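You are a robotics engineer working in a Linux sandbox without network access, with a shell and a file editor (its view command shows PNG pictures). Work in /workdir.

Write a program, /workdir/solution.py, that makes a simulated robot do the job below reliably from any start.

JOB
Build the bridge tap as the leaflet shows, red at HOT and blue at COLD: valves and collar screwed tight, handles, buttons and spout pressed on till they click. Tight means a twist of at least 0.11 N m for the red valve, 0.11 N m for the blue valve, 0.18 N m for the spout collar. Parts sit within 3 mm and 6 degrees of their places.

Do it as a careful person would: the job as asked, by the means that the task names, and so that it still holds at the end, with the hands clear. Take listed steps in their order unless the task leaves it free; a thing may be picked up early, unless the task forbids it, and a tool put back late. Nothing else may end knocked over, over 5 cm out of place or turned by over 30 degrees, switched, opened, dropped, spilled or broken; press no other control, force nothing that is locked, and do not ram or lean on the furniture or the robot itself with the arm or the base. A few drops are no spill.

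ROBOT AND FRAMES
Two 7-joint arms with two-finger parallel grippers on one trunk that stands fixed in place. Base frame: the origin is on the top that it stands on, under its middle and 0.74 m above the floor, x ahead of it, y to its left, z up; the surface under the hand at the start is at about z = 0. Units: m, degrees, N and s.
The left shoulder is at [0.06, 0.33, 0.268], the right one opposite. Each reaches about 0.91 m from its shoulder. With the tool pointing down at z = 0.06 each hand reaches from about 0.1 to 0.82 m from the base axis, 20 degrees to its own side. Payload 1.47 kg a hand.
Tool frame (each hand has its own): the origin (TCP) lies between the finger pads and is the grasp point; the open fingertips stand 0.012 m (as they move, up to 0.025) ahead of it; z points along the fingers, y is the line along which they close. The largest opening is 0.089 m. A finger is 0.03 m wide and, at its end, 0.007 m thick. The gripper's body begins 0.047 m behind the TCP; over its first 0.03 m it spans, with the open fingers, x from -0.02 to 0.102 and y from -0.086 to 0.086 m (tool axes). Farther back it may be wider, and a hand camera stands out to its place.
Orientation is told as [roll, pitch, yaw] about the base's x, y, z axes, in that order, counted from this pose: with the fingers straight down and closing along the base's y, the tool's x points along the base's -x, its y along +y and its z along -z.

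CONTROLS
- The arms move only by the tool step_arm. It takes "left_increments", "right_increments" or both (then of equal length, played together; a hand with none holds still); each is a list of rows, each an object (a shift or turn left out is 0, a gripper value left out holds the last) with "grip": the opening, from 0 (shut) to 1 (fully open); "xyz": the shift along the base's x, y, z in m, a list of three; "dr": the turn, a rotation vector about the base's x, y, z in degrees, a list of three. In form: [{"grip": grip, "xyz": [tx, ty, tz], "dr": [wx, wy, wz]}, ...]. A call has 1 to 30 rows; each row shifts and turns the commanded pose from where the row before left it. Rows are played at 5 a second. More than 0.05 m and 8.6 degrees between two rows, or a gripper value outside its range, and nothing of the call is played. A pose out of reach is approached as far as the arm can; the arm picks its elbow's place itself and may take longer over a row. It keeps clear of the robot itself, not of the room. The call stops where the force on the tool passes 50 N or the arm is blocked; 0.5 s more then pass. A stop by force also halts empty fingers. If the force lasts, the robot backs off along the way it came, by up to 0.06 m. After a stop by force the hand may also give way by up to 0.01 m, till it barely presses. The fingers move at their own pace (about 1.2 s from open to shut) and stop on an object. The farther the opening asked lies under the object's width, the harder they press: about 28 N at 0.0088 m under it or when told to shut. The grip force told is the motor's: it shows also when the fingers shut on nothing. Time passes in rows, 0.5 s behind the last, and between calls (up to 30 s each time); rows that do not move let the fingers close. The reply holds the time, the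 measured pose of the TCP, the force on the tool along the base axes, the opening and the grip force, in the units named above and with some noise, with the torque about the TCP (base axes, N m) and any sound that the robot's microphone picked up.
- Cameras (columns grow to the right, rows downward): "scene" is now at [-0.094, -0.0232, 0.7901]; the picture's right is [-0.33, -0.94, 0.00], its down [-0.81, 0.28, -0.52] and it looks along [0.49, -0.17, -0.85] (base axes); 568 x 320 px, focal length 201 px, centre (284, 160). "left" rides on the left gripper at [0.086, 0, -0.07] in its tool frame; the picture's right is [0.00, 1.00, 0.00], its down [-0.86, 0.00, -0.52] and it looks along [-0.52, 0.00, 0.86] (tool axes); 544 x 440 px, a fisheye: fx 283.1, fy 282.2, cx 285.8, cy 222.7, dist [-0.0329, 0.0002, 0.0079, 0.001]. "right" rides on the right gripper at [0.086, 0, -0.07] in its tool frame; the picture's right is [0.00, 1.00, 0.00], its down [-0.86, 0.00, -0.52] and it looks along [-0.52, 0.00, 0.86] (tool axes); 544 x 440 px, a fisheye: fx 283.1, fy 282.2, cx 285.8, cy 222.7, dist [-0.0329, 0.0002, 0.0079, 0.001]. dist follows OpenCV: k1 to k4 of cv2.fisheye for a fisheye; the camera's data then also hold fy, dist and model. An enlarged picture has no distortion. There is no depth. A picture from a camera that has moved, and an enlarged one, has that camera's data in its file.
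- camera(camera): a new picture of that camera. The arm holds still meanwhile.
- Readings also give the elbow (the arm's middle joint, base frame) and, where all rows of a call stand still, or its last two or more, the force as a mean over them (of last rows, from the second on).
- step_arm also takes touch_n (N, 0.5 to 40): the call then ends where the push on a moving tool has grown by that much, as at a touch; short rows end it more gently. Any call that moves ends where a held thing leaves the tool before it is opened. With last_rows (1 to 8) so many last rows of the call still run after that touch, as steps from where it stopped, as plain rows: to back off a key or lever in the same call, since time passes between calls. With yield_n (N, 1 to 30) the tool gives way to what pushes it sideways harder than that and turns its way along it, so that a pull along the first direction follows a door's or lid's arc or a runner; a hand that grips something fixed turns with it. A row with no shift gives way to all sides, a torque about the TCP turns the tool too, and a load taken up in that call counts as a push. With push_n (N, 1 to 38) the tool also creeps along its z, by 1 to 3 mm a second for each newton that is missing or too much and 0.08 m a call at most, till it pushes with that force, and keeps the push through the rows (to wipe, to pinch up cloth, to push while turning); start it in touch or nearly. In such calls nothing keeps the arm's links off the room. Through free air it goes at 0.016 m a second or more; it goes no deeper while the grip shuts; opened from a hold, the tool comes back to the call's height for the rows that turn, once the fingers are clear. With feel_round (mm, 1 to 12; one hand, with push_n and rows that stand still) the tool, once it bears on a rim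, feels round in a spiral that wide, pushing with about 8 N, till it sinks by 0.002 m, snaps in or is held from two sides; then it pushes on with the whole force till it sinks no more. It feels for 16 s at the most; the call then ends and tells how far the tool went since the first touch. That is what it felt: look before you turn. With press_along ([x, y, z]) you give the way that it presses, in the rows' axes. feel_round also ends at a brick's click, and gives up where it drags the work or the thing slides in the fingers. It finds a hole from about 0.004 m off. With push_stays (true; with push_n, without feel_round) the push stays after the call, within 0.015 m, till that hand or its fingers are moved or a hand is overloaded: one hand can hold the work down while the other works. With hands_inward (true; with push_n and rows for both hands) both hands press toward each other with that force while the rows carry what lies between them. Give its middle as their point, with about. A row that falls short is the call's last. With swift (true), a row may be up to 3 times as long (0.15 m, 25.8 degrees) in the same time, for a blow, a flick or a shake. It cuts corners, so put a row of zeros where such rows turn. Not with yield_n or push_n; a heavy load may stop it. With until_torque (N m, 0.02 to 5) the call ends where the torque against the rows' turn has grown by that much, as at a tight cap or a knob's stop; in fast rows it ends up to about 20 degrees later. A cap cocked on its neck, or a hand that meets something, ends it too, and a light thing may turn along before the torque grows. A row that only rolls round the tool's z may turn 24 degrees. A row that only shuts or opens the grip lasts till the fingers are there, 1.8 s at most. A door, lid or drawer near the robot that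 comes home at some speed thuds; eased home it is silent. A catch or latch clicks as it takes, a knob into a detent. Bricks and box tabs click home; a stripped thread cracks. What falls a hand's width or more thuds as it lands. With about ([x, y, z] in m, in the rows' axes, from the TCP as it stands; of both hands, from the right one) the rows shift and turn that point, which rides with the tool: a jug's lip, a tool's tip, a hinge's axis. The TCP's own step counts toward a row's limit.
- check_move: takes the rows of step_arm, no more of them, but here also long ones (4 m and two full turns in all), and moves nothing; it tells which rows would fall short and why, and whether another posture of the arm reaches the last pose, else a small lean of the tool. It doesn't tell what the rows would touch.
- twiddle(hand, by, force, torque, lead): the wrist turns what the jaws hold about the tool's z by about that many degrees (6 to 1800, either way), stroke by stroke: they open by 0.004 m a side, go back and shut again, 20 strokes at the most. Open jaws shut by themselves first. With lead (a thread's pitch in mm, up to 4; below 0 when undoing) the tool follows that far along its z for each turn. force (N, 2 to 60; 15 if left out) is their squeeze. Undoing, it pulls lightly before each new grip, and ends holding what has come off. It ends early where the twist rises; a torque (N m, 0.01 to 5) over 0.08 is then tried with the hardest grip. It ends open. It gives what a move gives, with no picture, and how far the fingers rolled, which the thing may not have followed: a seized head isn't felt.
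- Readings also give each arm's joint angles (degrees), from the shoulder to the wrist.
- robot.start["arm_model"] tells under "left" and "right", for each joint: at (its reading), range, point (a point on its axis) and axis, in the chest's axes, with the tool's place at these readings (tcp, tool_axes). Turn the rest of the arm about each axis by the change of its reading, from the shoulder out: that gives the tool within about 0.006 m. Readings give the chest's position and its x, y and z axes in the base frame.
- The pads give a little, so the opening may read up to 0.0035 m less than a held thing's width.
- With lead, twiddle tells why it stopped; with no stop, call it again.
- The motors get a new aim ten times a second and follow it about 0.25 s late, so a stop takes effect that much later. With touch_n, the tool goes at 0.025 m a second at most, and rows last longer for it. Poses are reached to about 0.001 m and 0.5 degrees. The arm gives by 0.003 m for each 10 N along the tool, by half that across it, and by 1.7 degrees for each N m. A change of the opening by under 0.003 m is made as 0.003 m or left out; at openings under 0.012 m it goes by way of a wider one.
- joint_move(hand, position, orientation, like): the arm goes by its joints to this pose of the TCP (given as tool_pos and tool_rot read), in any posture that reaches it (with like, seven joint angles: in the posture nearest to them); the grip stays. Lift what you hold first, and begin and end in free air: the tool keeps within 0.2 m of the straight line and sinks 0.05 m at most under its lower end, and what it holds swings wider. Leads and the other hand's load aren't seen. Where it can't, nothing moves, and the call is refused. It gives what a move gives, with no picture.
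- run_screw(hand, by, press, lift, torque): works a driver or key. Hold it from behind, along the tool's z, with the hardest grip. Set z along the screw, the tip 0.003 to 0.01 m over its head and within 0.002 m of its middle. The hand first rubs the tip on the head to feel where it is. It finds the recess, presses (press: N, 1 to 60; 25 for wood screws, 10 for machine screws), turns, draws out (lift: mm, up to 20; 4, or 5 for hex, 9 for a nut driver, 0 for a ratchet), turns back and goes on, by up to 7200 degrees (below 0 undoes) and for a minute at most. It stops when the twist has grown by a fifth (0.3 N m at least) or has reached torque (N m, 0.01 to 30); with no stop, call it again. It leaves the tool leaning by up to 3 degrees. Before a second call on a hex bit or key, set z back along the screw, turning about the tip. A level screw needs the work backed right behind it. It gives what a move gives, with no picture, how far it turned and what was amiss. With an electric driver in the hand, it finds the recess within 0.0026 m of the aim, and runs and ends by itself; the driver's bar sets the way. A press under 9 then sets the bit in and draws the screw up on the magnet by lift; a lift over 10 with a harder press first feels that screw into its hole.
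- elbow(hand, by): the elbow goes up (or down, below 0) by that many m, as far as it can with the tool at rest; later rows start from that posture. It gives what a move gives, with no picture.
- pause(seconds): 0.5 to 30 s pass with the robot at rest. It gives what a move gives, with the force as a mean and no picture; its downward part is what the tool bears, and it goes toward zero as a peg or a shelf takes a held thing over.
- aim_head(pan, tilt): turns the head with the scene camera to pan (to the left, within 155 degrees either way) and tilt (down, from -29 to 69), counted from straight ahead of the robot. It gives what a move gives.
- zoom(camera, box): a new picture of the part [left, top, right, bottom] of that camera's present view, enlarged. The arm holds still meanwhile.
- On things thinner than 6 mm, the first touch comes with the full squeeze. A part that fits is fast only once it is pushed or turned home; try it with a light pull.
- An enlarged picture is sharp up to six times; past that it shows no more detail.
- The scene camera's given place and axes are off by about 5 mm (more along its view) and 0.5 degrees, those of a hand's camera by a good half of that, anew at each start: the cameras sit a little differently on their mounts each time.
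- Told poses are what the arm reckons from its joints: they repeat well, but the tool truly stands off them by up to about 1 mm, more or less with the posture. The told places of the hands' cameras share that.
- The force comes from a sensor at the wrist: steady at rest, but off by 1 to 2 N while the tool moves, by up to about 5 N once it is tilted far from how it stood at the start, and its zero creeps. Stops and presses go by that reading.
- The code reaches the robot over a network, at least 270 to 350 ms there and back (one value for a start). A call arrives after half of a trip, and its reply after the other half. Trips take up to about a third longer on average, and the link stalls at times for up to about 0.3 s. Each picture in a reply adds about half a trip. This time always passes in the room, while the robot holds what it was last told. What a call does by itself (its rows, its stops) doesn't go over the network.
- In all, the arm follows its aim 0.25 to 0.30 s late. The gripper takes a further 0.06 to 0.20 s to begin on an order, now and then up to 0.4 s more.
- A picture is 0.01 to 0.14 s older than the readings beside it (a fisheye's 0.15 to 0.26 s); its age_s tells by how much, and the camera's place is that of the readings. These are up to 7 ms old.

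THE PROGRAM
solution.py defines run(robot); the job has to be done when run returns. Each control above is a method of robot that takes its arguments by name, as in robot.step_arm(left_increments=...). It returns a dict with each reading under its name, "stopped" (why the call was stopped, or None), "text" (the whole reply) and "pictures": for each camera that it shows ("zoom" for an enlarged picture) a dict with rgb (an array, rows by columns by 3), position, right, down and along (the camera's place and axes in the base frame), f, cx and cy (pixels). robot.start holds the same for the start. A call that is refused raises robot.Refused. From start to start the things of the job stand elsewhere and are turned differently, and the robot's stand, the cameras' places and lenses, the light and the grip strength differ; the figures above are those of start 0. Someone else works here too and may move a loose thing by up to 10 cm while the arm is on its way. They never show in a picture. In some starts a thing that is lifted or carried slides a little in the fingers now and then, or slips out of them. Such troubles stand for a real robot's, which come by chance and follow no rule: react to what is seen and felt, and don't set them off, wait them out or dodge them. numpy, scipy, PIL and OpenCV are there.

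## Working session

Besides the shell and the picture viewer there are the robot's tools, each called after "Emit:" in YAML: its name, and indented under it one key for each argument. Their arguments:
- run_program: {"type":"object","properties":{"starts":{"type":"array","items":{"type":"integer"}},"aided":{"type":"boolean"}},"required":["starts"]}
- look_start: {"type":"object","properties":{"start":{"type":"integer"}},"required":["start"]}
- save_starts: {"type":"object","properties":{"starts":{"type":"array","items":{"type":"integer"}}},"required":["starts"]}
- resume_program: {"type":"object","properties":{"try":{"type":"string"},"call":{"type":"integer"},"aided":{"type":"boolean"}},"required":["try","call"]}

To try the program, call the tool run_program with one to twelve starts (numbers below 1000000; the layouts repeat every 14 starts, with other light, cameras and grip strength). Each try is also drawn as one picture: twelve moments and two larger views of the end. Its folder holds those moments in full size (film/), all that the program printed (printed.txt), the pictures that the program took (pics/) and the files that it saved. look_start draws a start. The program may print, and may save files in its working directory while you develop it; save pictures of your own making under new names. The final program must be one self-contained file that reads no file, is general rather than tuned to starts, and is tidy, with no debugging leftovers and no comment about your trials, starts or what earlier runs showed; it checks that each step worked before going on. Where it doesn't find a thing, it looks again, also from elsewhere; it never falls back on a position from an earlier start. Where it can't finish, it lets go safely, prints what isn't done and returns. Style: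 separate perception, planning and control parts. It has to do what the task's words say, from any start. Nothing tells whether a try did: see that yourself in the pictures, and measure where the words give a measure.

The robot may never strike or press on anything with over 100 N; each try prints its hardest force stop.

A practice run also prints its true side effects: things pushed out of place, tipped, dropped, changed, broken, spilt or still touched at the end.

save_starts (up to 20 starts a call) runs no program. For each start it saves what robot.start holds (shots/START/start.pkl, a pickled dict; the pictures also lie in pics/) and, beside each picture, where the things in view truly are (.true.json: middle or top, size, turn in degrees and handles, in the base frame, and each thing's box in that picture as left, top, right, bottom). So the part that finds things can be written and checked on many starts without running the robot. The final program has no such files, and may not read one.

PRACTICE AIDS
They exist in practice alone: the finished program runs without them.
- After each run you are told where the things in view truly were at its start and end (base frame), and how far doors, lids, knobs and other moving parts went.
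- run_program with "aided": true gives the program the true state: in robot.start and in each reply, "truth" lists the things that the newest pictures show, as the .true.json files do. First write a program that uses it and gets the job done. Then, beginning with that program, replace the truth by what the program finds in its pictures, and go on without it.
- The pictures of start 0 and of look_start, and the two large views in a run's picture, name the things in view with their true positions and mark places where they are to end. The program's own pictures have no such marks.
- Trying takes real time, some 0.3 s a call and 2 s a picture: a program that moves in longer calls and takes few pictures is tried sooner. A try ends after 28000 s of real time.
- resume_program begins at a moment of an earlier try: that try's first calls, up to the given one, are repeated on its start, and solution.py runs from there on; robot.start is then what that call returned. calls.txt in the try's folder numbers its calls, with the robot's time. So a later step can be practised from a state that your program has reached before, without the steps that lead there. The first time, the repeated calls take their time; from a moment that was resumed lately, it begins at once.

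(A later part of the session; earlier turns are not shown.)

```bash
cd /workdir && wc -l src/*.py && cat mk.sh && ls runs | tail -20
```

```text
   285 src/a_head.py
   241 src/b_parts.py
    50 src/b_room.py
   273 src/c_vision.py
    37 src/d_table.py
   334 src/d_zfind.py
   248 src/d_zworld.py
   202 src/e_arm.py
   139 src/f_plan.py
   215 src/g_grasp.py
    47 src/g_look.py
   237 src/h_control.py
   188 src/i_crew.py
   477 src/j_job.py
  2973 total
#!/bin/bash
cd /workdir; cat src/*.py "$@" > solution.py; python3 -m pyflakes solution.py 2>/dev/null | grep -v "redefinition of unused '_'"; python3 -c "compile(open('solution.py').read(),'s','exec')"
030_start32
030_start33
030_start34
030_start35
030_start36
030_start37
030_start38
030_start39
030_start40
030_start41
031_start30
031_start31
031_start37
031_start40
031_start48
031_start52
032_start1
032_start2
032_start3
032_start5
```

```bash
cd /workdir && cat src/j_job.py
```

```text
# ======================================================================
# THE JOB
# ======================================================================

ATTEMPTS = 9
PLAY, LEAST_PLAY = 0.012, 0.007
CLEAR = 0.035
# Where a part is aimed, one try after another: mm off its seat along the line of sight and across it.
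AIMS = ((0, 0), (0, 0), (-1.4, 0), (1.4, 0), (0, 1.2), (0, -1.2))


def matched(kind, T, model):
    """The pose model, turned about its axis as near to T as the look of a thing of this kind allows."""
    off = heading((model[:3, :3].T @ T[:3, :3])[:, 0])
    return model @ turned(UP, off - wrap(off, kind.period) if kind.period > 60 else off)


class Porter:
    """Picks parts up, carries them and puts them down on the table."""

    def __init__(self, crew):
        self.crew, self.world, self.hands = crew, crew.world, crew.hands
        self.feet = np.array([np.zeros(3)] + [hand.arm.shoulder * (1, 1, 0) for hand in self.hands])

    def obstacles(self, girth, without=None):
        """What stands on the table, with the robot's feet as posts of some radius."""
        things = [thing for thing in self.world.things if thing is not without]
        return Obstacles(blocks_of(things) + [(pose(foot), (0, 0, 0.3), girth) for foot in self.feet])

    def spots(self, avoid):
        return free_spots(self.world.table, self.obstacles(0.13), self.world.tap.place[:3, 3], self.feet, avoid)

    def transfers(self, thing, holds, goal_sets, rise, fine):
        """The ways in which the hands can take a thing to the first set of goals that is within their reach."""
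        for goals in goal_sets:
            found = []
            for hand, hold in itertools.product(self.hands, holds):
                gap = hold.width + (LEAST_PLAY if fine else PLAY)
                spaces = self.crew.space(hand, gap), self.crew.space(hand, gap, None, finger_cover(hold.least), thing)
                found.append((hand, plan_transfer(*spaces, hand.joints, thing, hold, goals, rise, fine)))
            if any(transfer.hold for _, transfer in found):
                return found
        return []

    def found_again(self, hand, thing):
        """A thing as the hand above it sees it, or None."""
        view = hand.look(thing.middle, max(0.07, thing.kind.shape.radius))
        if self.world.upset(thing):
            seen = self.world.reconsider([view], thing)
        else:
            found = [seen for seen in self.world.update(view) if seen.kind is thing.kind]
            seen = min(found, key=lambda seen: apart(seen.middle, thing.middle), default=None)
        if seen is None or apart(seen.middle, thing.middle) > (0.05 if seen.trust > 1 else 0.012):
            self.crew.wonder_about(thing.middle)
            return None
        return seen

    def as_planned(self, hand, seen, thing, transfer):
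        """Whether a thing that is seen anew can still be taken as was planned."""
        if np.linalg.norm(seen.middle - thing.middle) > 0.012 or angle(seen.place[:3, 2], thing.place[:3, 2]) > 15:
            return False
        seen.place = matched(seen.kind, thing.place, seen.place)
        return self.crew.space(hand, transfer.gap).hand_clearance((seen.place @ transfer.grasp)[None])[0] > -0.0012

    def pick(self, hand, thing, transfer):
        """Takes a thing up."""
        tool, hold = thing.place @ transfer.grasp, transfer.hold
        hand.glide(backed(tool, thing.kind.standoff))
        hand.creep(tool)
        hand.grip(0)
        if not hold.fits(hand.gap):
            hand.grip(transfer.gap)
            self.world.fallen.add(thing.kind)
            raise Trouble(f"the {thing.kind.name} did not come between the fingers as it should")
        self.world.forget(thing)
        place = inverse(hand.tool) @ thing.place
        line = apply(place, hold.line)
        place[1, 3] -= np.average(line[:, 1], weights=np.exp(-np.linalg.norm(line[:, ::2], axis=1) / 0.02))
        hand.load = Thing(thing.kind, place)
        way = thing.place[:3, 2] if thing.place[2, 2] > 0.8 else UP
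        hand.glide(shifted(hand.target, way * HOVER), 0.012)
        self.look_at_load(hand)

    def look_at_load(self, hand, view=None):
        """Finds how a part sits in the fingers now; true if it was made out."""
        held = hand.held
        view = view or hand.look(apply(held.place, UP * 0.02) if held.kind is SPOUT else held.middle, 0.045)
        tool = view.screens[0][1]
        thing, share = in_fingers(view, Thing(held.kind, tool @ hand.load.place), tool)
        if share > 0.5:
            hand.load = Thing(held.kind, inverse(tool) @ thing.place)
        return share > 0.5

    def carry(self, hand, goals, rise, gap, graces=(0, 0.002, 0.004)):
        """Takes a held part to above one of the goals, or to above one that is higher by a grace; gives it."""
        space = self.crew.space(hand, gap, load=finger_cover(hand.gap))
        for grace in graces:
            lifted = pose(UP * grace) @ goals
            goal, posture, _ = plan_placing(space, hand.joints, hand.load.kind, inverse(hand.load.place), lifted, rise)
            if goal is not None:
                self.crew.send(hand, posture)
                return goal
        raise NoWay(f"the {hand.load.kind.name} cannot be set down as it is held")

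    def put_down(self, hand, goals, gap, graces=(0, 0.002, 0.004)):
        goal = self.carry(hand, goals, HOVER, gap, graces)
        known = self.look_at_load(hand)
        tool = goal @ inverse(hand.load.place)
        hand.glide(raised(tool, 0.02), 0.02 if known else 0.005, touch_n=3)
        hand.glide(raised(tool, -0.006 - apply(goal, hand.load.kind.shape.cloud)[:, 2].min()), 0.003, touch_n=2.5)
        thing = hand.let_go(gap)
        self.world.loose.append(Thing(thing.kind, thing.place, 1.0))
        if thing.place[2, 2] < 0.95 or not known:
            self.world.fallen.add(thing.kind)

    def drag(self, thing):
        """Draws a thing that cannot be gripped clear of its neighbours, with the shut fingertips on its top."""
        top, shifts = plan_drag(thing, self.obstacles(0.07, thing), self.world.table)
        for shift in shifts:
            tools = [touching(top + off * shift + UP * 0.001, axes)
                     for off in (0, 0.12) for axes in leant(np.eye(4), [0], range(0, 360, 30))]
            with contextlib.suppress(NoWay):
                hand, chain = self.crew.visit([[raised(T, HOVER), T, shifted(T, shift)] for T in tools], 0, thing)
                seen = self.found_again(hand, thing)
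                if seen and apart(seen.middle, thing.middle) < 0.012:
                    tool = shifted(chain[1], seen.middle - thing.middle)
                    hand.glide(raised(tool, 0.012))
                    hand.glide(raised(tool, -0.006), 0.002, touch_n=4)
                    hand.glide(shifted(hand.target, shift), 0.003, push_n=5)
                    hand.glide(raised(hand.target, HOVER), 0.01)
                    seen.place = shifted(seen.place, shift)
                    self.world.fallen.add(thing.kind)
                return
        raise NoWay(f"the {thing.kind.name} cannot be reached")

    def recover(self):
        """Gets the hands free and clear of things, and sets down what they still hold."""
        for hand in self.hands:
            for _ in range(3):
                with contextlib.suppress(Trouble):
                    self.free(hand)
                    break

    def free(self, hand):
        load, hand.load = hand.load, None
        hand.play([{}] * 5)
        if load and hand.empty:
            self.world.fallen.add(load.kind)
            self.crew.wonder_about(hand.tool[:3, 3])
        elif load:
            hand.load = load
        elif hand.reading("grasp_force") > 5 and not hand.empty:
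            hand.grip(hand.gap + LEAST_PLAY)
        for _ in range(1 if hand.load else 3):
            if self.crew.space(hand, 0).hand_clearance(hand.tool[None])[0] < 0.015:
                hand.glide(raised(hand.tool, HOVER) if hand.load else backed(hand.tool, 0.04), 0.005, touch_n=15)
        if hand.load:
            self.unload(hand)

    def unload(self, hand):
        """Puts a held part down: in a pose that it can keep, or else as it hangs when the tool points down."""
        self.look_at_load(hand)
        kind, spots, gap = hand.load.kind, self.spots(np.zeros(3)), hand.gap + PLAY
        for goals in put_downs(kind, spots):
            with contextlib.suppress(NoWay):
                return self.put_down(hand, goals, gap)
        hanging = poses_at(kind.shape, spots, [TOOL_DOWN @ hand.load.place[:3, :3]])
        self.put_down(hand, hanging, gap, (0, 0.004, 0.01, 0.02))


class Step:
    """One step of the leaflet: a part is fetched, set on its seat and made fast.

    handled tells whether the part has been in a hand, screwed how far it was turned, and setbacks
    what has come of each way to fetch it, so that another is tried.
    """

    def __init__(self, porter, seat):
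        self.porter, self.crew, self.world = porter, porter.crew, porter.world
        self.seat, self.kind, self.clicks = seat, seat.kind, porter.crew.link.clicks
        self.handled, self.tight, self.screwed, self.vain_presses = False, False, 0.0, 0
        self.setbacks = collections.Counter()

    @property
    def mounted(self):
        return self.world.mounted.get(self.seat)

    @property
    def fast(self):
        return self.tight or self.seat.clicks and self.crew.link.clicks > self.clicks

    def do(self):
        """Does the step, and tries again where something goes wrong."""
        for attempt in range(ATTEMPTS):
            try:
                if self.handled:
                    self.review()
                if not self.mounted:
                    self.bring(attempt)
                if self.seat.pitch and not self.fast:
                    self.screw()
                if self.seat.clicks and not self.fast:
                    self.press()
                if self.kind is SPOUT:
                    self.straighten()
                return
            except Trouble as trouble:
                last = trouble
                self.porter.recover()
        raise last

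    # ---- Fetching ----

    def bring(self, attempt):
        """Fetches the part and sets it on its seat; if it cannot go there at once, it is first moved elsewhere."""
        porter, seen = self.porter, None
        for _ in range(8):
            thing, seen = seen or self.crew.locate(self.kind, attempt), None
            self.world.unsure = []
            hand, transfer, direct = self.choose(thing)
            if hand is None:
                porter.drag(thing)
                continue
            self.setbacks[hand, direct] += 0.7
            self.crew.send(hand, transfer.posture, transfer.gap)
            seen = porter.found_again(hand, thing)
            if seen and porter.as_planned(hand, seen, thing, transfer):
                porter.pick(hand, seen, transfer)
                self.handled = True
                if direct:
                    return self.insert(hand, transfer)
                porter.put_down(hand, transfer.goals, transfer.gap)
                self.setbacks.update({(either, False): 2 for either in porter.hands})
                seen = None
        raise Trouble(f"the {self.kind.name} could not be picked up")

    def choose(self, thing):
        """The hand and the transfer for a thing, and whether it goes to its seat or to a free spot; or Nones."""
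        porter, seat, kind, best, least = self.porter, self.seat, self.kind, (None, None, None), np.inf
        for fine, direct in itertools.product((False, True), (True, False)):
            extra = {hand: 1.5 * fine + 2.2 * (not direct) + self.setbacks[hand, direct] for hand in porter.hands}
            if least < min(extra.values()) + 1.3:
                continue
            if direct:
                goals = alike(kind, self.world.seat_pose(seat, seat.carried - OVERSHOOT))
                found = porter.transfers(thing, kind.holds[:1], [goals], seat.mouth + CLEAR - seat.carried, fine)
            else:
                goal_sets = put_downs(kind, porter.spots(thing.middle), 0.007 if fine and kind.falls else 0.0005)
                found = porter.transfers(thing, kind.holds, goal_sets, HOVER, fine)
            for hand, transfer in found:
                cost = transfer.cost + extra[hand] + 10 * bool(transfer.hold and transfer.goals[0, 2, 2] < -0.9)
                if cost < least:
                    best, least = (hand, transfer, direct), cost
        return best

    # ---- Setting in ----

    def aim(self, hand, offset):
        """Lines the held part up just above its seat, or an offset from there; gives how much higher the seat seems."""
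        seat, world = self.seat, self.world
        for _ in range(4):
            mouth = world.seat_pose(seat, seat.mouth)[:3, 3]
            view = hand.look((hand.held.place[:3, 3] + mouth) / 2 + UP * 0.006, 0.055)
            if not self.porter.look_at_load(hand, view) and not self.porter.look_at_load(hand):
                raise Trouble(f"the {self.kind.name} was not made out in the fingers")
            rise, share = world.align(view, seat, [hand.held.screen])
            if share <= 0.4:
                raise Trouble("the tap was not made out")
            goal = matched(self.kind, hand.held.place, world.seat_pose(seat, seat.mouth + rise + 0.012))
            goal = shifted(goal, spin(UP, heading(mouth - view.eye)) @ np.r_[offset, 0] * MM)
            step = difference(goal, hand.held.place)
            hand.glide(goal @ inverse(hand.load.place), 0.01)
            if np.linalg.norm(step[:3]) < 0.003 and np.linalg.norm(step[3:]) < np.radians(3):
                break
        return rise

    def insert(self, hand, transfer):
        """Sets the held part on its seat, and presses it home if it clicks and is held firmly enough."""
        seat, pressing = self.seat, self.seat.clicks and transfer.hold.firm
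        self.porter.carry(hand, transfer.goals, seat.mouth + CLEAR - seat.carried, transfer.gap)
        hand.creep(raised(hand.target, -0.012))
        for offset in AIMS:
            rise = self.aim(hand, offset)
            zero, height = hand.force, hand.target[2, 3]
            if hand.lower(hand.held.place[2, 3] - rise - seat.carried) and (not pressing or hand.press(zero)):
                break
            hand.relieve()
            hand.glide(raised(hand.target, height - hand.target[2, 3]), 0.005)
        else:
            raise Trouble(f"the {seat.name} did not go in")
        if seat.carried > seat.rest + 0.002:
            hand.glide(raised(hand.target, seat.rest - seat.carried), 0.002, touch_n=2.5)
        self.world.unsure = [hand.held]
        hand.let_go(transfer.gap)
        self.check(hand)

    # ---- Checking ----

    def see(self, hand):
        """The part on the seat as a hand sees it from where it is, or None.

        If it sits right, it counts as mounted from then on.
        """
        world, seat, kind = self.world, self.seat, self.kind
        height = seat.home if self.fast else max(seat.home, seat.rest - self.screwed / 360 * seat.pitch)
        meant = Thing(kind, world.seat_pose(seat, height))
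        world.mounted.pop(seat, None)
        view = hand.look(meant.middle, 0.11) if kind is SPOUT else hand.look(apply(meant.place, UP * 0.015), 0.06)
        rise, _ = world.align(view, seat, [meant.screen])
        thing = world.on_seat(view, seat, rise) or (meant if self.fast else None)
        world.unsure, leeway = [thing or meant], 0.009 if kind is SPOUT else 0.003
        if thing and seat.home - leeway < thing.place[2, 3] < height + leeway and angle(thing.place[:3, 2], UP) < 6:
            self.accept(pose(world.seat_pose(seat, height)[:3, 3], axes_from(UP, thing.place[:3, 0])))
        return thing

    def accept(self, place):
        self.world.mounted[self.seat], self.world.unsure = Thing(self.kind, place), []

    def check(self, hand):
        """Makes sure that the part sits right."""
        thing = self.see(hand)
        if not self.mounted:
            raise Trouble(f"the {self.seat.name} " + ("does not sit right" if thing else "is not on its seat"))

    def hover(self, place, point, gap):
        """Takes a hand to above a point of a thing, upright if it can; gives it and the pose that touches the point."""
        first = self.crew.rng.uniform(0, 60)
        for leans in ([0], [-25, 25], [-45, 45]):
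            turns = np.arange(0, 360, 90) if any(leans) else first + np.arange(0, 360, 60)
            tools = [touching(apply(place, point), axes) for axes in leant(place, leans, turns)]
            with contextlib.suppress(NoWay):
                hand, chain = self.crew.visit([[raised(T, HOVER), raised(T, 0.003)] for T in tools], gap)
                return hand, raised(chain[0], -HOVER)
        raise NoWay(f"neither hand can get above the {self.seat.name}")

    def review(self):
        """After trouble: looks at the seat anew, and lifts a part that is askew there and sets it in again."""
        place = self.world.seat_pose(self.seat, self.seat.mouth)
        thing = self.see(self.hover(place, UP * (self.kind.height + 0.005), 0.05)[0])
        if thing is None:
            self.handled, self.screwed = False, 0.0
            self.world.fallen.add(self.kind)
            if self.kind is SPOUT:
                self.world.unsure = []
        elif not self.mounted and (self.fast or self.screwed > 180):
            self.accept(thing.place)
        elif not self.mounted or self.vain_presses >= 2:
            self.reset(thing)

    def reset(self, thing):
        """Lifts a part that is askew on its seat and sets it in again, or else puts it down on the table."""
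        thing.trust, self.vain_presses, self.world.unsure = 1.0, 0, []
        self.world.mounted.pop(self.seat, None)
        self.world.loose.append(thing)
        try:
            hand, transfer, direct = self.choose(thing)
            if hand is None:
                raise NoWay(f"the {self.seat.name} is askew and cannot be gripped")
            self.crew.send(hand, transfer.posture, transfer.gap)
            self.porter.pick(hand, thing, transfer)
        except Trouble:
            self.world.forget(thing)
            self.world.unsure = [thing]
            raise
        if direct:
            self.insert(hand, transfer)
        else:
            self.porter.put_down(hand, transfer.goals, transfer.gap)

    # ---- Making fast ----

    def grips(self):
        """The tool poses from which the part on its seat can be turned."""
        height, step = (0.0225, 60) if self.kind.period else (0.01, 20)
        return np.array([from_above(self.mounted.place @ turned(UP, turn), height, self.kind.holds[0].least)
                         for turn in range(0, 360, step)])

    def screw(self):
        """Screws the part tight, stroke by stroke."""
        crew, gap = self.crew, self.kind.holds[0].width + 0.009
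        plans = [(hand, *plan_strokes(crew.space(hand, gap), hand.joints, self.grips(), self.kind.standoff)) for hand in crew.hands]
        hand, _, posture, stroke = min(plans, key=lambda plan: plan[1])
        if posture is None:
            raise NoWay(f"the {self.seat.name} cannot be reached for turning")
        crew.send(hand, posture, gap)
        self.check(hand)
        grip = max(self.grips(), key=lambda T: T[:3, 0] @ hand.tool[:3, 0])
        if not self.kind.period:
            grip = pose(grip[:3, 3], axes_from(-UP, hand.tool[:3, 0]))
        hand.glide(raised(grip, 0.035))
        hand.creep(grip)
        while not self.tight:
            went = self.stroke(hand, stroke)
            hand.grip(gap)
            if not self.tight:
                hand.turn(-went, 0, 24)
        hand.glide(raised(hand.target, self.kind.standoff), 0.01)
        self.check(hand)

    def stroke(self, hand, stroke):
        """Grips the part and turns it through a stroke or till it is tight: briskly at first, by feel near the end."""
        seat, zero, went, before = self.seat, hand.reading("moment")[2], 0.0, self.screwed
        thread = (seat.rest - seat.home) / seat.pitch * 360
        if before > thread + 400:
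            self.screwed = 0.0
            raise Trouble(f"the {seat.name} does not get tight")
        hand.grip(0)
        if not self.kind.holds[0].fits(hand.gap):
            raise Trouble(f"the {seat.name} was not gripped as it should be")
        twist, easy = 0.0, 4
        while went < stroke - 2.5 and not self.tight:
            free = min(stroke, thread - 60 - before) - went
            if free > 15 and easy >= 4:
                went, easy = went + hand.turn(free, seat.pitch, 20, until_torque=0.1), 0
            else:
                step = 5 if twist < 0.05 else 3 if twist < seat.tight else 1.2
                went += hand.turn(min(stroke - went, step), seat.pitch, 20)
                twist = hand.reading("moment")[2] - zero
                easy = easy + 1 if twist < 0.05 else 0
            self.screwed, self.tight = before + went, twist > 2.4 * seat.tight
        return went

    def press(self):
        """Presses the part home with the shut fingertips."""
        summit = np.array([SUMMIT[0] if self.kind is SPOUT else 0, 0, self.kind.height])
        hand, tool = self.hover(self.mounted.place, summit, 0)
        self.check(hand)
        tool, zero = touching(apply(self.mounted.place, summit), tool[:3, :3]), hand.force
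        hand.glide(raised(tool, 0.015))
        hand.glide(raised(tool, -0.008), 0.003, touch_n=4)
        hand.press(zero)
        hand.glide(raised(tool, HOVER))
        self.check(hand)
        if not self.fast:
            self.vain_presses += 1
            raise Trouble(f"the {self.seat.name} did not click")

    @property
    def swivel(self):
        """By how much the part on its seat has to be turned to point as on the leaflet."""
        return wrap(heading(self.world.seat_pose(self.seat, 0)[:3, 0]) - heading(self.mounted.place[:3, 0]))

    def straighten(self):
        """Swivels the spout by its bow till it points as on the leaflet."""
        while abs(self.swivel) > 2.5:
            place, last, gap = self.mounted.place, abs(self.swivel) <= 20, BY_PIPE.width + 0.02
            motion = place @ turned(UP, np.clip(self.swivel, -20, 20)) @ inverse(place)
            tools = [pose(apply(place, SUMMIT), axes) @ pose(UP * (0.008 - fingertip(BY_PIPE.width)))
                     for axes in leant(place, (0, -25, 25, -45, 45), (0, 180))]
            hand, chain = self.crew.visit([[backed(T, HOVER), T, backed(motion @ T, HOVER)] for T in tools], gap)
            hand.creep(chain[1])
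            hand.grip(0)
            hand.glide(motion @ chain[1], 0.003, touch_n=15)
            hand.grip(gap)
            hand.glide(chain[2], 0.01)
            before = abs(self.swivel)
            self.check(hand)
            if last and abs(self.swivel) < 4.5:
                return
            if abs(self.swivel) > before - 2:
                raise Trouble(f"the {self.seat.name} does not point as it should")


def run(robot):
    todo, crew = list(SEATS), None
    try:
        crew = Crew(robot)
        crew.survey()
        while todo:
            Step(Porter(crew), todo[0]).do()
            todo.pop(0)
        print("The tap is built.")
    except Trouble as trouble:
        print(f"Stopped because {trouble}. Not done: {', '.join(seat.name for seat in todo)}.")
    for hand in crew.hands if crew else ():
        with contextlib.suppress(Trouble):
            crew.park(hand)
```

```bash
cd /workdir && cat src/h_control.py src/i_crew.py
```

```text
# ======================================================================
# CONTROL
# ======================================================================

FULL_GAP = 0.0888
SIDEWAYS_GIVE = np.array([0.0002, 0.0002, 0.0])


def camera_pose(picture):
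    return pose(picture["position"], axes_from(picture["along"], picture["right"]))


class Link:
    """The line to the robot; it keeps the newest readings and counts the clicks that are heard."""

    def __init__(self, robot):
        self.robot, self.readings, self.clicks = robot, dict(robot.start), 0
        self.hands = [Hand(self, side) for side in HANDS]

    def call(self, name, **arguments):
        try:
            reply = getattr(self.robot, name)(**arguments)
        except self.robot.Refused as refusal:
            raise Refusal(f"{name} was refused: {refusal}") from None
        self.readings.update(reply)
        self.clicks += any(sound in str(reply.get("heard")) for sound in ("snap", "click"))
        return reply


class Hand:
    """One arm with its gripper and its camera.

    target is the pose that the tool was last told, and load the thing that it holds, placed in the tool frame.
    """

    def __init__(self, link, side):
        self.link, self.side, self.load = link, side, None
        start = link.robot.start
        self.arm = Arm(start["arm_model"][side], pose(start["chest position"], np.transpose(start["chest axes"])))
        self.lens = start["pictures"][side]
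        self.told_mount = inverse(self.tool) @ camera_pose(self.lens)
        self.mount, self.target = self.told_mount, self.tool

    def reading(self, name):
        return np.array(self.link.readings[f"{self.side}_{name}"], float)

    @property
    def tool(self):
        turn = Rotation.from_euler("xyz", self.reading("tool_rot"), degrees=True)
        return pose(self.reading("tool_pos"), turn.as_matrix() @ TOOL_DOWN)

    @property
    def joints(self):
        return self.reading("joint angles")

    @property
    def gap(self):
        return float(self.reading("finger_gap"))

    @property
    def force(self):
        return self.reading("contact_force")

    @property
    def other(self):
        return next(hand for hand in self.link.hands if hand is not self)

    @property
    def spheres(self):
        return self.arm.spheres(self.joints, self.gap)

    @property
    def held(self):
        """The thing in the fingers, placed in the base frame."""
        return Thing(self.load.kind, self.tool @ self.load.place)

    @property
    def empty(self):
        return self.gap < 0.008

    def checked(self, reply, may_stop=False):
        """Whether a move was stopped; it is trouble if it may not be, or if the load is lost."""
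        if self.load and (self.empty or "left the tool" in (reply["stopped"] or "")):
            raise Trouble(f"the {self.load.kind.name} slipped out of the fingers")
        if reply["stopped"] and not may_stop:
            raise Trouble(f"the {self.side} arm was stopped: {reply['stopped']}")
        return bool(reply["stopped"])

    def play(self, rows, **options):
        """Plays rows; true if one of the options ended them."""
        return self.checked(self.link.call("step_arm", **{f"{self.side}_increments": rows}, **options), bool(options))

    def move(self, step, count=1, rest=0, **options):
        """Moves the tool by a step, as nudged takes it, in so many rows and then rests for some more."""
        row = {"xyz": (step[:3] / count).tolist(), "dr": np.degrees(step[3:] / count).tolist()}
        way = nudged(self.target, np.outer(np.linspace(0, 1, 400), step))
        self.target = way[-1]
        stopped = self.play([row] * count + [{}] * rest, **options)
        if stopped:
            self.target = way[np.linalg.norm((way - self.tool) * (0.1, 0.1, 0.1, 1), axis=(1, 2)).argmin()]
        return stopped

    def glide(self, goal, stride=0.02, **options):
        """Moves the tool straight to a pose."""
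        lag = difference(self.target, self.tool)
        if np.linalg.norm(lag[:3]) > 0.005 or np.linalg.norm(lag[3:]) > np.radians(4):
            self.target = self.tool
        step = difference(goal, self.target)
        count = max(np.linalg.norm(step[:3]) / stride, np.degrees(np.linalg.norm(step[3:])) / 8)
        return self.move(step, int(np.clip(np.ceil(count), 1, 28)), **options)

    def creep(self, goal):
        """Moves the tool gently to a pose, where nothing should be in its way."""
        if self.glide(goal, 0.005, touch_n=7):
            raise Trouble(f"the {self.side} hand met something")
        if np.linalg.norm((self.tool - goal)[:3, 3]) > 0.003:
            raise Trouble(f"the {self.side} hand fell short")

    def shift(self, shift):
        self.move(np.r_[shift, 0, 0, 0], rest=2)

    def relieve(self):
        """Takes the strain off the tool, by telling it to be where it is."""
        if np.linalg.norm((self.tool - self.target)[:3, 3]) > 0.0012:
            self.shift((self.tool - self.target)[:3, 3])

    def lower(self, depth):
        """Lowers the tool gently and gives way sideways where its load rubs; true if it got that far."""
        zero, floor, heights, touched = self.force, self.tool[2, 3] - depth, [], False
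        while self.tool[2, 3] > floor + 0.0012 and (len(heights) < 9 or heights[-9] - heights[-1] > 0.0015):
            force = self.force - zero
            if touched or np.linalg.norm(force) > 2:
                self.shift(force * SIDEWAYS_GIVE - UP * np.clip((8 - force[2]) * 0.0004, -0.001, 0.0022))
                touched = False
            else:
                touched = self.glide(raised(self.target, floor - OVERSHOOT - self.target[2, 3]), 0.003, touch_n=3)
            heights.append(self.tool[2, 3])
        return self.tool[2, 3] < floor + 0.002

    def grip(self, gap, rest=0):
        self.play([{"grip": float(np.clip(gap / FULL_GAP, 0, 1))}] + [{}] * rest)

    def let_go(self, gap):
        """Eases the grip, so that the load settles, then opens and withdraws; gives the thing as it was let go."""
        self.relieve()
        thing, self.load = self.held, None
        for opening in (self.gap, self.gap + 0.003, gap):
            self.grip(opening, rest=1)
        self.creep(backed(self.target, 0.025))
        self.glide(backed(self.target, thing.kind.standoff - 0.025))
        return thing

    def swing(self, posture):
        """Goes by the joints to a posture; false if the arm took quite another one."""
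        goal = self.arm.tool([posture])[0]
        with warnings.catch_warnings():
            warnings.simplefilter("ignore")
            turn = Rotation.from_matrix(goal[:3, :3] @ TOOL_DOWN).as_euler("xyz", degrees=True)
        reply = self.link.call("joint_move", hand=self.side, position=goal[:3, 3].tolist(),
                               orientation=turn.tolist(), like=[float(q) for q in posture])
        self.target = goal
        self.checked(reply)
        return np.linalg.norm(self.spheres - self.arm.spheres(posture, self.gap), axis=1).max() < 0.07

    def follow(self, route, hop):
        """Follows a route in hops so short that the joints go straight; false if the arm strayed from it."""
        postures = [posture for a, b in zip(route, route[1:])
                    for posture in np.linspace(a, b, 2 + int(np.abs(b - a) @ JOINT_SWEEP / hop))[1:]]
        followed = all(self.swing(posture) for posture in postures)
        self.play([{}])
        return followed

    def press(self, zero):
        """Presses down harder and harder till something clicks or gives way; true if it met anything."""
        clicks, start, hardest = self.link.clicks, self.tool[:3, 3], 0.0
        for _ in range(22):
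            force, went = self.force - zero, self.tool[:3, 3] - start
            hardest, drift = max(hardest, force[2]), went * (1, 1, 0)
            if self.link.clicks > clicks or np.linalg.norm(force) > 44 or went[2] < -0.007 or drift @ drift > 0.005 ** 2:
                break
            self.shift(0.7 * force * SIDEWAYS_GIVE - 0.5 * drift - UP * (0.003 if force[2] < 10 else 0.0015))
        self.relieve()
        return self.link.clicks > clicks or hardest > 8

    def turn(self, degrees, pitch, pace, **options):
        """Turns the tool clockwise about the vertical, following a thread; gives how far it went."""
        count, before = int(np.ceil(abs(degrees) / pace)), heading(self.tool[:3, 0])
        self.move(np.array([0, 0, -pitch * degrees / 360, 0, 0, -np.radians(degrees)]), count, 2 * (count == 1), **options)
        return degrees / 2 + wrap(before - heading(self.tool[:3, 0]) - degrees / 2)

    def pixel_of(self, point):
        """Where a point is in the fisheye picture."""
        x, y, z = apply(inverse(self.tool @ self.mount), point)
        off = np.arctan2(np.hypot(x, y), z)
        bent = off * (1 + sum(k * off ** (2 * n + 2) for n, k in enumerate(self.lens["dist"])))
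        return np.array([self.lens["cx"], self.lens["cy"]]) + self.lens["f"] * bent * unit([x, y])

    def picture(self, centre, half):
        """An enlarged picture of a square of the fisheye picture."""
        centre = np.clip(centre, half, np.array(self.lens["rgb"].shape[1::-1]) - half)
        box = [int(v) for v in np.r_[centre - half, centre + half]]
        return self.link.call("zoom", camera=self.side, box=box)["pictures"]["zoom"]

    def zoom(self, centre, half):
        picture = self.picture(centre, half)
        tool, own = camera_pose(picture) @ inverse(self.told_mount), self.spheres
        own = own[np.linalg.norm(own[:, :3] - apply(tool, (0, 0, 0.01)), axis=1) > 0.04 + 0.3 * self.gap]
        return View(picture, tool @ self.mount, np.vstack([own, self.other.spheres]),
                    [(fingers_shape(self.gap), tool)])

    def framing(self, point, radius):
        """The middle and half size of the square that shows what is within a radius of a point."""
        distance = np.linalg.norm(point - (self.tool @ self.mount)[:3, 3])
        return self.pixel_of(point), np.clip(self.lens["f"] * np.arctan(radius / distance), 40, 170)

    def look(self, point, radius):
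        return self.zoom(*self.framing(point, radius))

    def look_about(self):
        """A view of most of what the camera can see."""
        centre, half = np.array([self.lens["cx"], self.lens["cy"]]), 0.35 * self.lens["f"]
        return stitched([self.zoom(centre + 0.97 * half * np.array(corner), half)
                         for corner in itertools.product((-1, 1), (-1, 1))])

    def calibrate(self):
        """Finds where the camera truly sits, from the look of the fingers; true if they were made out."""
        shots = []
        for gap in (FULL_GAP, 0.04, 0.016):
            self.grip(gap)
            self.play([{}])
            shots.append((self.picture(*self.framing(apply(self.tool, (0, 0, 0.005)), 0.03 + gap / 2)), self.gap))
        mount, share = true_mount(self.told_mount, shots)
        if share > 0.7:
            self.mount = mount
        return share > 0.7


class Crew:
    """Moves the two arms through the world, one at a time while the other waits, and looks at things."""

    def __init__(self, robot):
        self.link, self.rng = Link(robot), np.random.default_rng(0)
        self.hands, scene = self.link.hands, robot.start["pictures"]["scene"]
        view = View(scene, camera_pose(scene), np.vstack([hand.spheres for hand in self.hands]))
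        table = find_table(view, np.array([hand.arm.shoulder for hand in self.hands]))
        self.world, self.calibrated, self.hints = World(table), set(), []
        self.cells = table.cells(0.035)
        self.interest = np.exp(-(np.linalg.norm(self.cells - table.place[:3, 3] / 2, axis=1) / 0.7) ** 2)
        self.busy = self.interest ** 4
        self.berths = {hand: self.berth_for(hand) for hand in self.hands}

    def berth_for(self, hand):
        space = self.space(hand, FULL_GAP, hand.other.spheres)
        return plan_berth(space, hand.joints, self.world.table, self.cells, self.busy)

    def space(self, hand, gap, other=None, load=None, without=None):
        """The free space of a hand; unless its spheres are given, the other arm is taken to be at its berth."""
        other = hand.other.arm.spheres(self.berths[hand.other], hand.other.gap) if other is None else other
        return Space(hand.arm, other, self.world.blocks(without), gap, load, -1.0 if self.world.leaflet else 0.27)

    def travel(self, hand, posture):
        load = cover_of(*hand.load.screen) if hand.load else None
        for hop in (0.9, 0.5, 0.3, 0.2):
            route = self.space(hand, hand.gap, hand.other.spheres, load).route(hand.joints, posture, self.rng)
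            if route is None:
                break
            with contextlib.suppress(Refusal):
                if hand.follow(route, hop):
                    return
        raise NoWay(f"the {hand.side} arm found no way")

    def parked(self, hand):
        return np.linalg.norm(hand.spheres - hand.arm.spheres(self.berths[hand], hand.gap), axis=1).max() < 0.07

    def park(self, hand):
        """Takes an arm to its berth, or to a new one if the way there is barred by now."""
        if not self.parked(hand):
            try:
                self.travel(hand, self.berths[hand])
            except NoWay:
                self.berths[hand] = self.berth_for(hand)
                self.travel(hand, self.berths[hand])

    def send(self, hand, posture, gap=None):
        """Gets the other arm out of the way, sets the fingers and takes an arm to a posture."""
        self.park(hand.other)
        if gap is not None and gap < hand.gap:
            hand.grip(gap)
        self.travel(hand, posture)
        if gap is not None and gap > hand.gap + 0.002:
            hand.grip(gap)

    def visit(self, chains, gap, without=None):
        """Takes the hand that does it best to the start of one of these chains of tool poses; gives both."""
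        plans = [(hand, *self.space(hand, gap, without=without).postures(chains, hand.joints)) for hand in self.hands]
        hand, postures, costs = min(plans, key=lambda plan: plan[2].min())
        if not np.isfinite(costs).any():
            raise NoWay("neither hand can get to the work")
        self.send(hand, postures[costs.argmin()], gap)
        return hand, chains[costs.argmin()]

    def go_looking(self, hands, eyes, cells, interest):
        """Takes one of the hands to where it sees most of interest; gives it and the cells in sight, or Nones."""
        screens, options = Obstacles(blocks_of(self.world.fixed) + MAST.blocks), []
        for hand in hands:
            space = self.space(hand, LOOKING_GAP)
            gain, posture, seen = best_lookout(space, hand.joints, screens, eyes, cells, interest)
            options.append((gain * (0.9 if self.parked(hand) else 1), hand, posture, seen))
        for gain, hand, posture, seen in sorted(options, key=lambda option: -option[0]):
            with contextlib.suppress(NoWay):
                if gain > 0:
                    self.send(hand, posture, LOOKING_GAP)
                    if hand not in self.calibrated and hand.calibrate():
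                        self.calibrated.add(hand)
                    return hand, seen
        return None, None

    def look_wide(self, hands, height):
        """A view of the part of the table that has been seen least, or None."""
        eyes = self.world.table.cells(0.14) + UP * height
        hand, seen = self.go_looking(hands, eyes, self.cells, self.interest)
        self.interest = self.interest * (self.rng.uniform(0.1, 1, len(self.cells)) if hand is None else 1 - 0.9 * seen)
        self.interest /= self.interest.max()
        return hand and hand.look_about()

    def look_near(self, hands, point, radius, offsets):
        """A view of what is within a radius of a point on the table, from one of these offsets; or None."""
        foot = point * (1, 1, 0)
        cells = np.array([foot] + [foot + share * radius * level(way) for share in (0.15, 0.33, 0.65)
                                   for way in range(0, 360, 60)])
        hand, seen = self.go_looking(hands, point + offsets, cells, np.repeat((4.0, 1.5, 0.7, 0.3), (1, 6, 6, 6)))
        return hand.look(point, radius) if hand and seen[0] else None

    def inspect(self, point):
        """The loose things that are seen around a point from near by."""
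        ring = np.array([level(way) for way in self.rng.uniform(0, 60) + np.arange(0, 360, 60)])
        for height, reach in ((0.29, 0.06), (0.4, 0.15)):
            view = self.look_near(self.hands, point, 0.14, reach * ring + UP * height)
            if view:
                return self.world.update(view)
        return []

    def look_round(self, point, radius):
        """Views of what is within a radius of a point on the table, from up to three sides."""
        views = []
        for side in self.rng.uniform(0, 120) + np.array([0, 120, 240]):
            offsets = np.array([(height + radius) * (UP + 0.55 * level(side + off))
                                for height in (0.15, 0.24) for off in (0, -35, 35)])
            views.append(self.look_near(self.hands, point, radius, offsets))
        return [view for view in views if view]

    def read_labels(self):
        """Looks at the four corners of the tap's base, where its labels may be."""
        world, turn = self.world, self.rng.uniform(0, 60)
        corners = apply(world.tap.place, [LABEL * (x, y, 1) for x in (-1, 1) for y in (-1, 1)])
        eyes = np.array([corners.mean(0) + UP * 0.42 + 0.05 * level(turn + 60 * k) for k in range(6)])
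        hand, _ = self.go_looking(self.hands, eyes, corners, np.ones(4))
        view = hand and hand.look(corners.mean(0), 0.2)
        if view and world.learn_ground(view):
            world.read_labels([view])

    def survey(self):
        """Finds the tap, the leaflet and as many of the other things as can be found."""
        world, views = self.world, []
        for count in range(8):
            view = self.look_wide([self.hands[count]] if count < 2 else self.hands, 0.5)
            if view and world.learn_ground(view):
                views = views[-2:] + [view]
            if world.tap is None and count >= 1:
                world.find_fixtures(views)
            while world.tap and views:
                world.update(views.pop(0))
            if world.tap and not world.hot:
                self.read_labels()
            if world.hot and (count >= 3 or not world.missing()):
                break
        if not world.hot:
            raise Trouble("the tap with its labels was not found")
        if not world.known(SPOUT):
            with contextlib.suppress(Trouble):
                self.locate(SPOUT, looks=3)

    def wonder_about(self, point):
        """Makes the next search go to the surroundings of a point first."""
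        self.hints = [point * (1, 1, 0)]
        self.interest = 0.05 + np.exp(-(np.linalg.norm(self.cells - point * (1, 1, 0), axis=1) / 0.2) ** 2)

    def verify(self, thing):
        """A thing as it is seen from near by, and from several sides if it may have fallen; or None."""
        found = [new for new in self.inspect(thing.middle) if new.kind is thing.kind]
        best = max(found, key=lambda new: new.trust - 4 * apart(new.middle, thing.middle), default=None)
        if not self.world.upset(thing):
            return best
        best = best or thing
        return self.world.reconsider(self.look_round(best.middle, thing.kind.shape.radius + 0.035), best)

    def locate(self, kind, choice=0, looks=14):
        """A loose thing of a kind, freshly seen from near by."""
        world, checked = self.world, []
        for count in range(looks):
            known = world.known(kind)
            hints = self.hints + [thing.middle for thing in world.loose if thing.kind is kind.bed or thing.trust < 1]
            hints = [hint for hint in hints if all(apart(hint, point) > 0.05 for point in checked)]
            if known:
                thing = known[choice % len(known) if known[-1].trust > 1 else 0]
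                found = self.verify(thing)
                if found:
                    self.hints = []
                    return found
                self.wonder_about(thing.middle)
                thing.trust -= 1
                if thing.trust < -0.5:
                    world.forget(thing)
            elif hints and count % 3 != 1:
                checked.append(hints[0])
                self.inspect(hints[0])
            else:
                view = self.look_wide(self.hands, 0.5 if count < 5 else 0.36)
                if count >= 4:
                    world.fallen.add(kind)
                if view is not None:
                    world.update(view)
        raise Trouble(f"the {kind.name} was not found")
```

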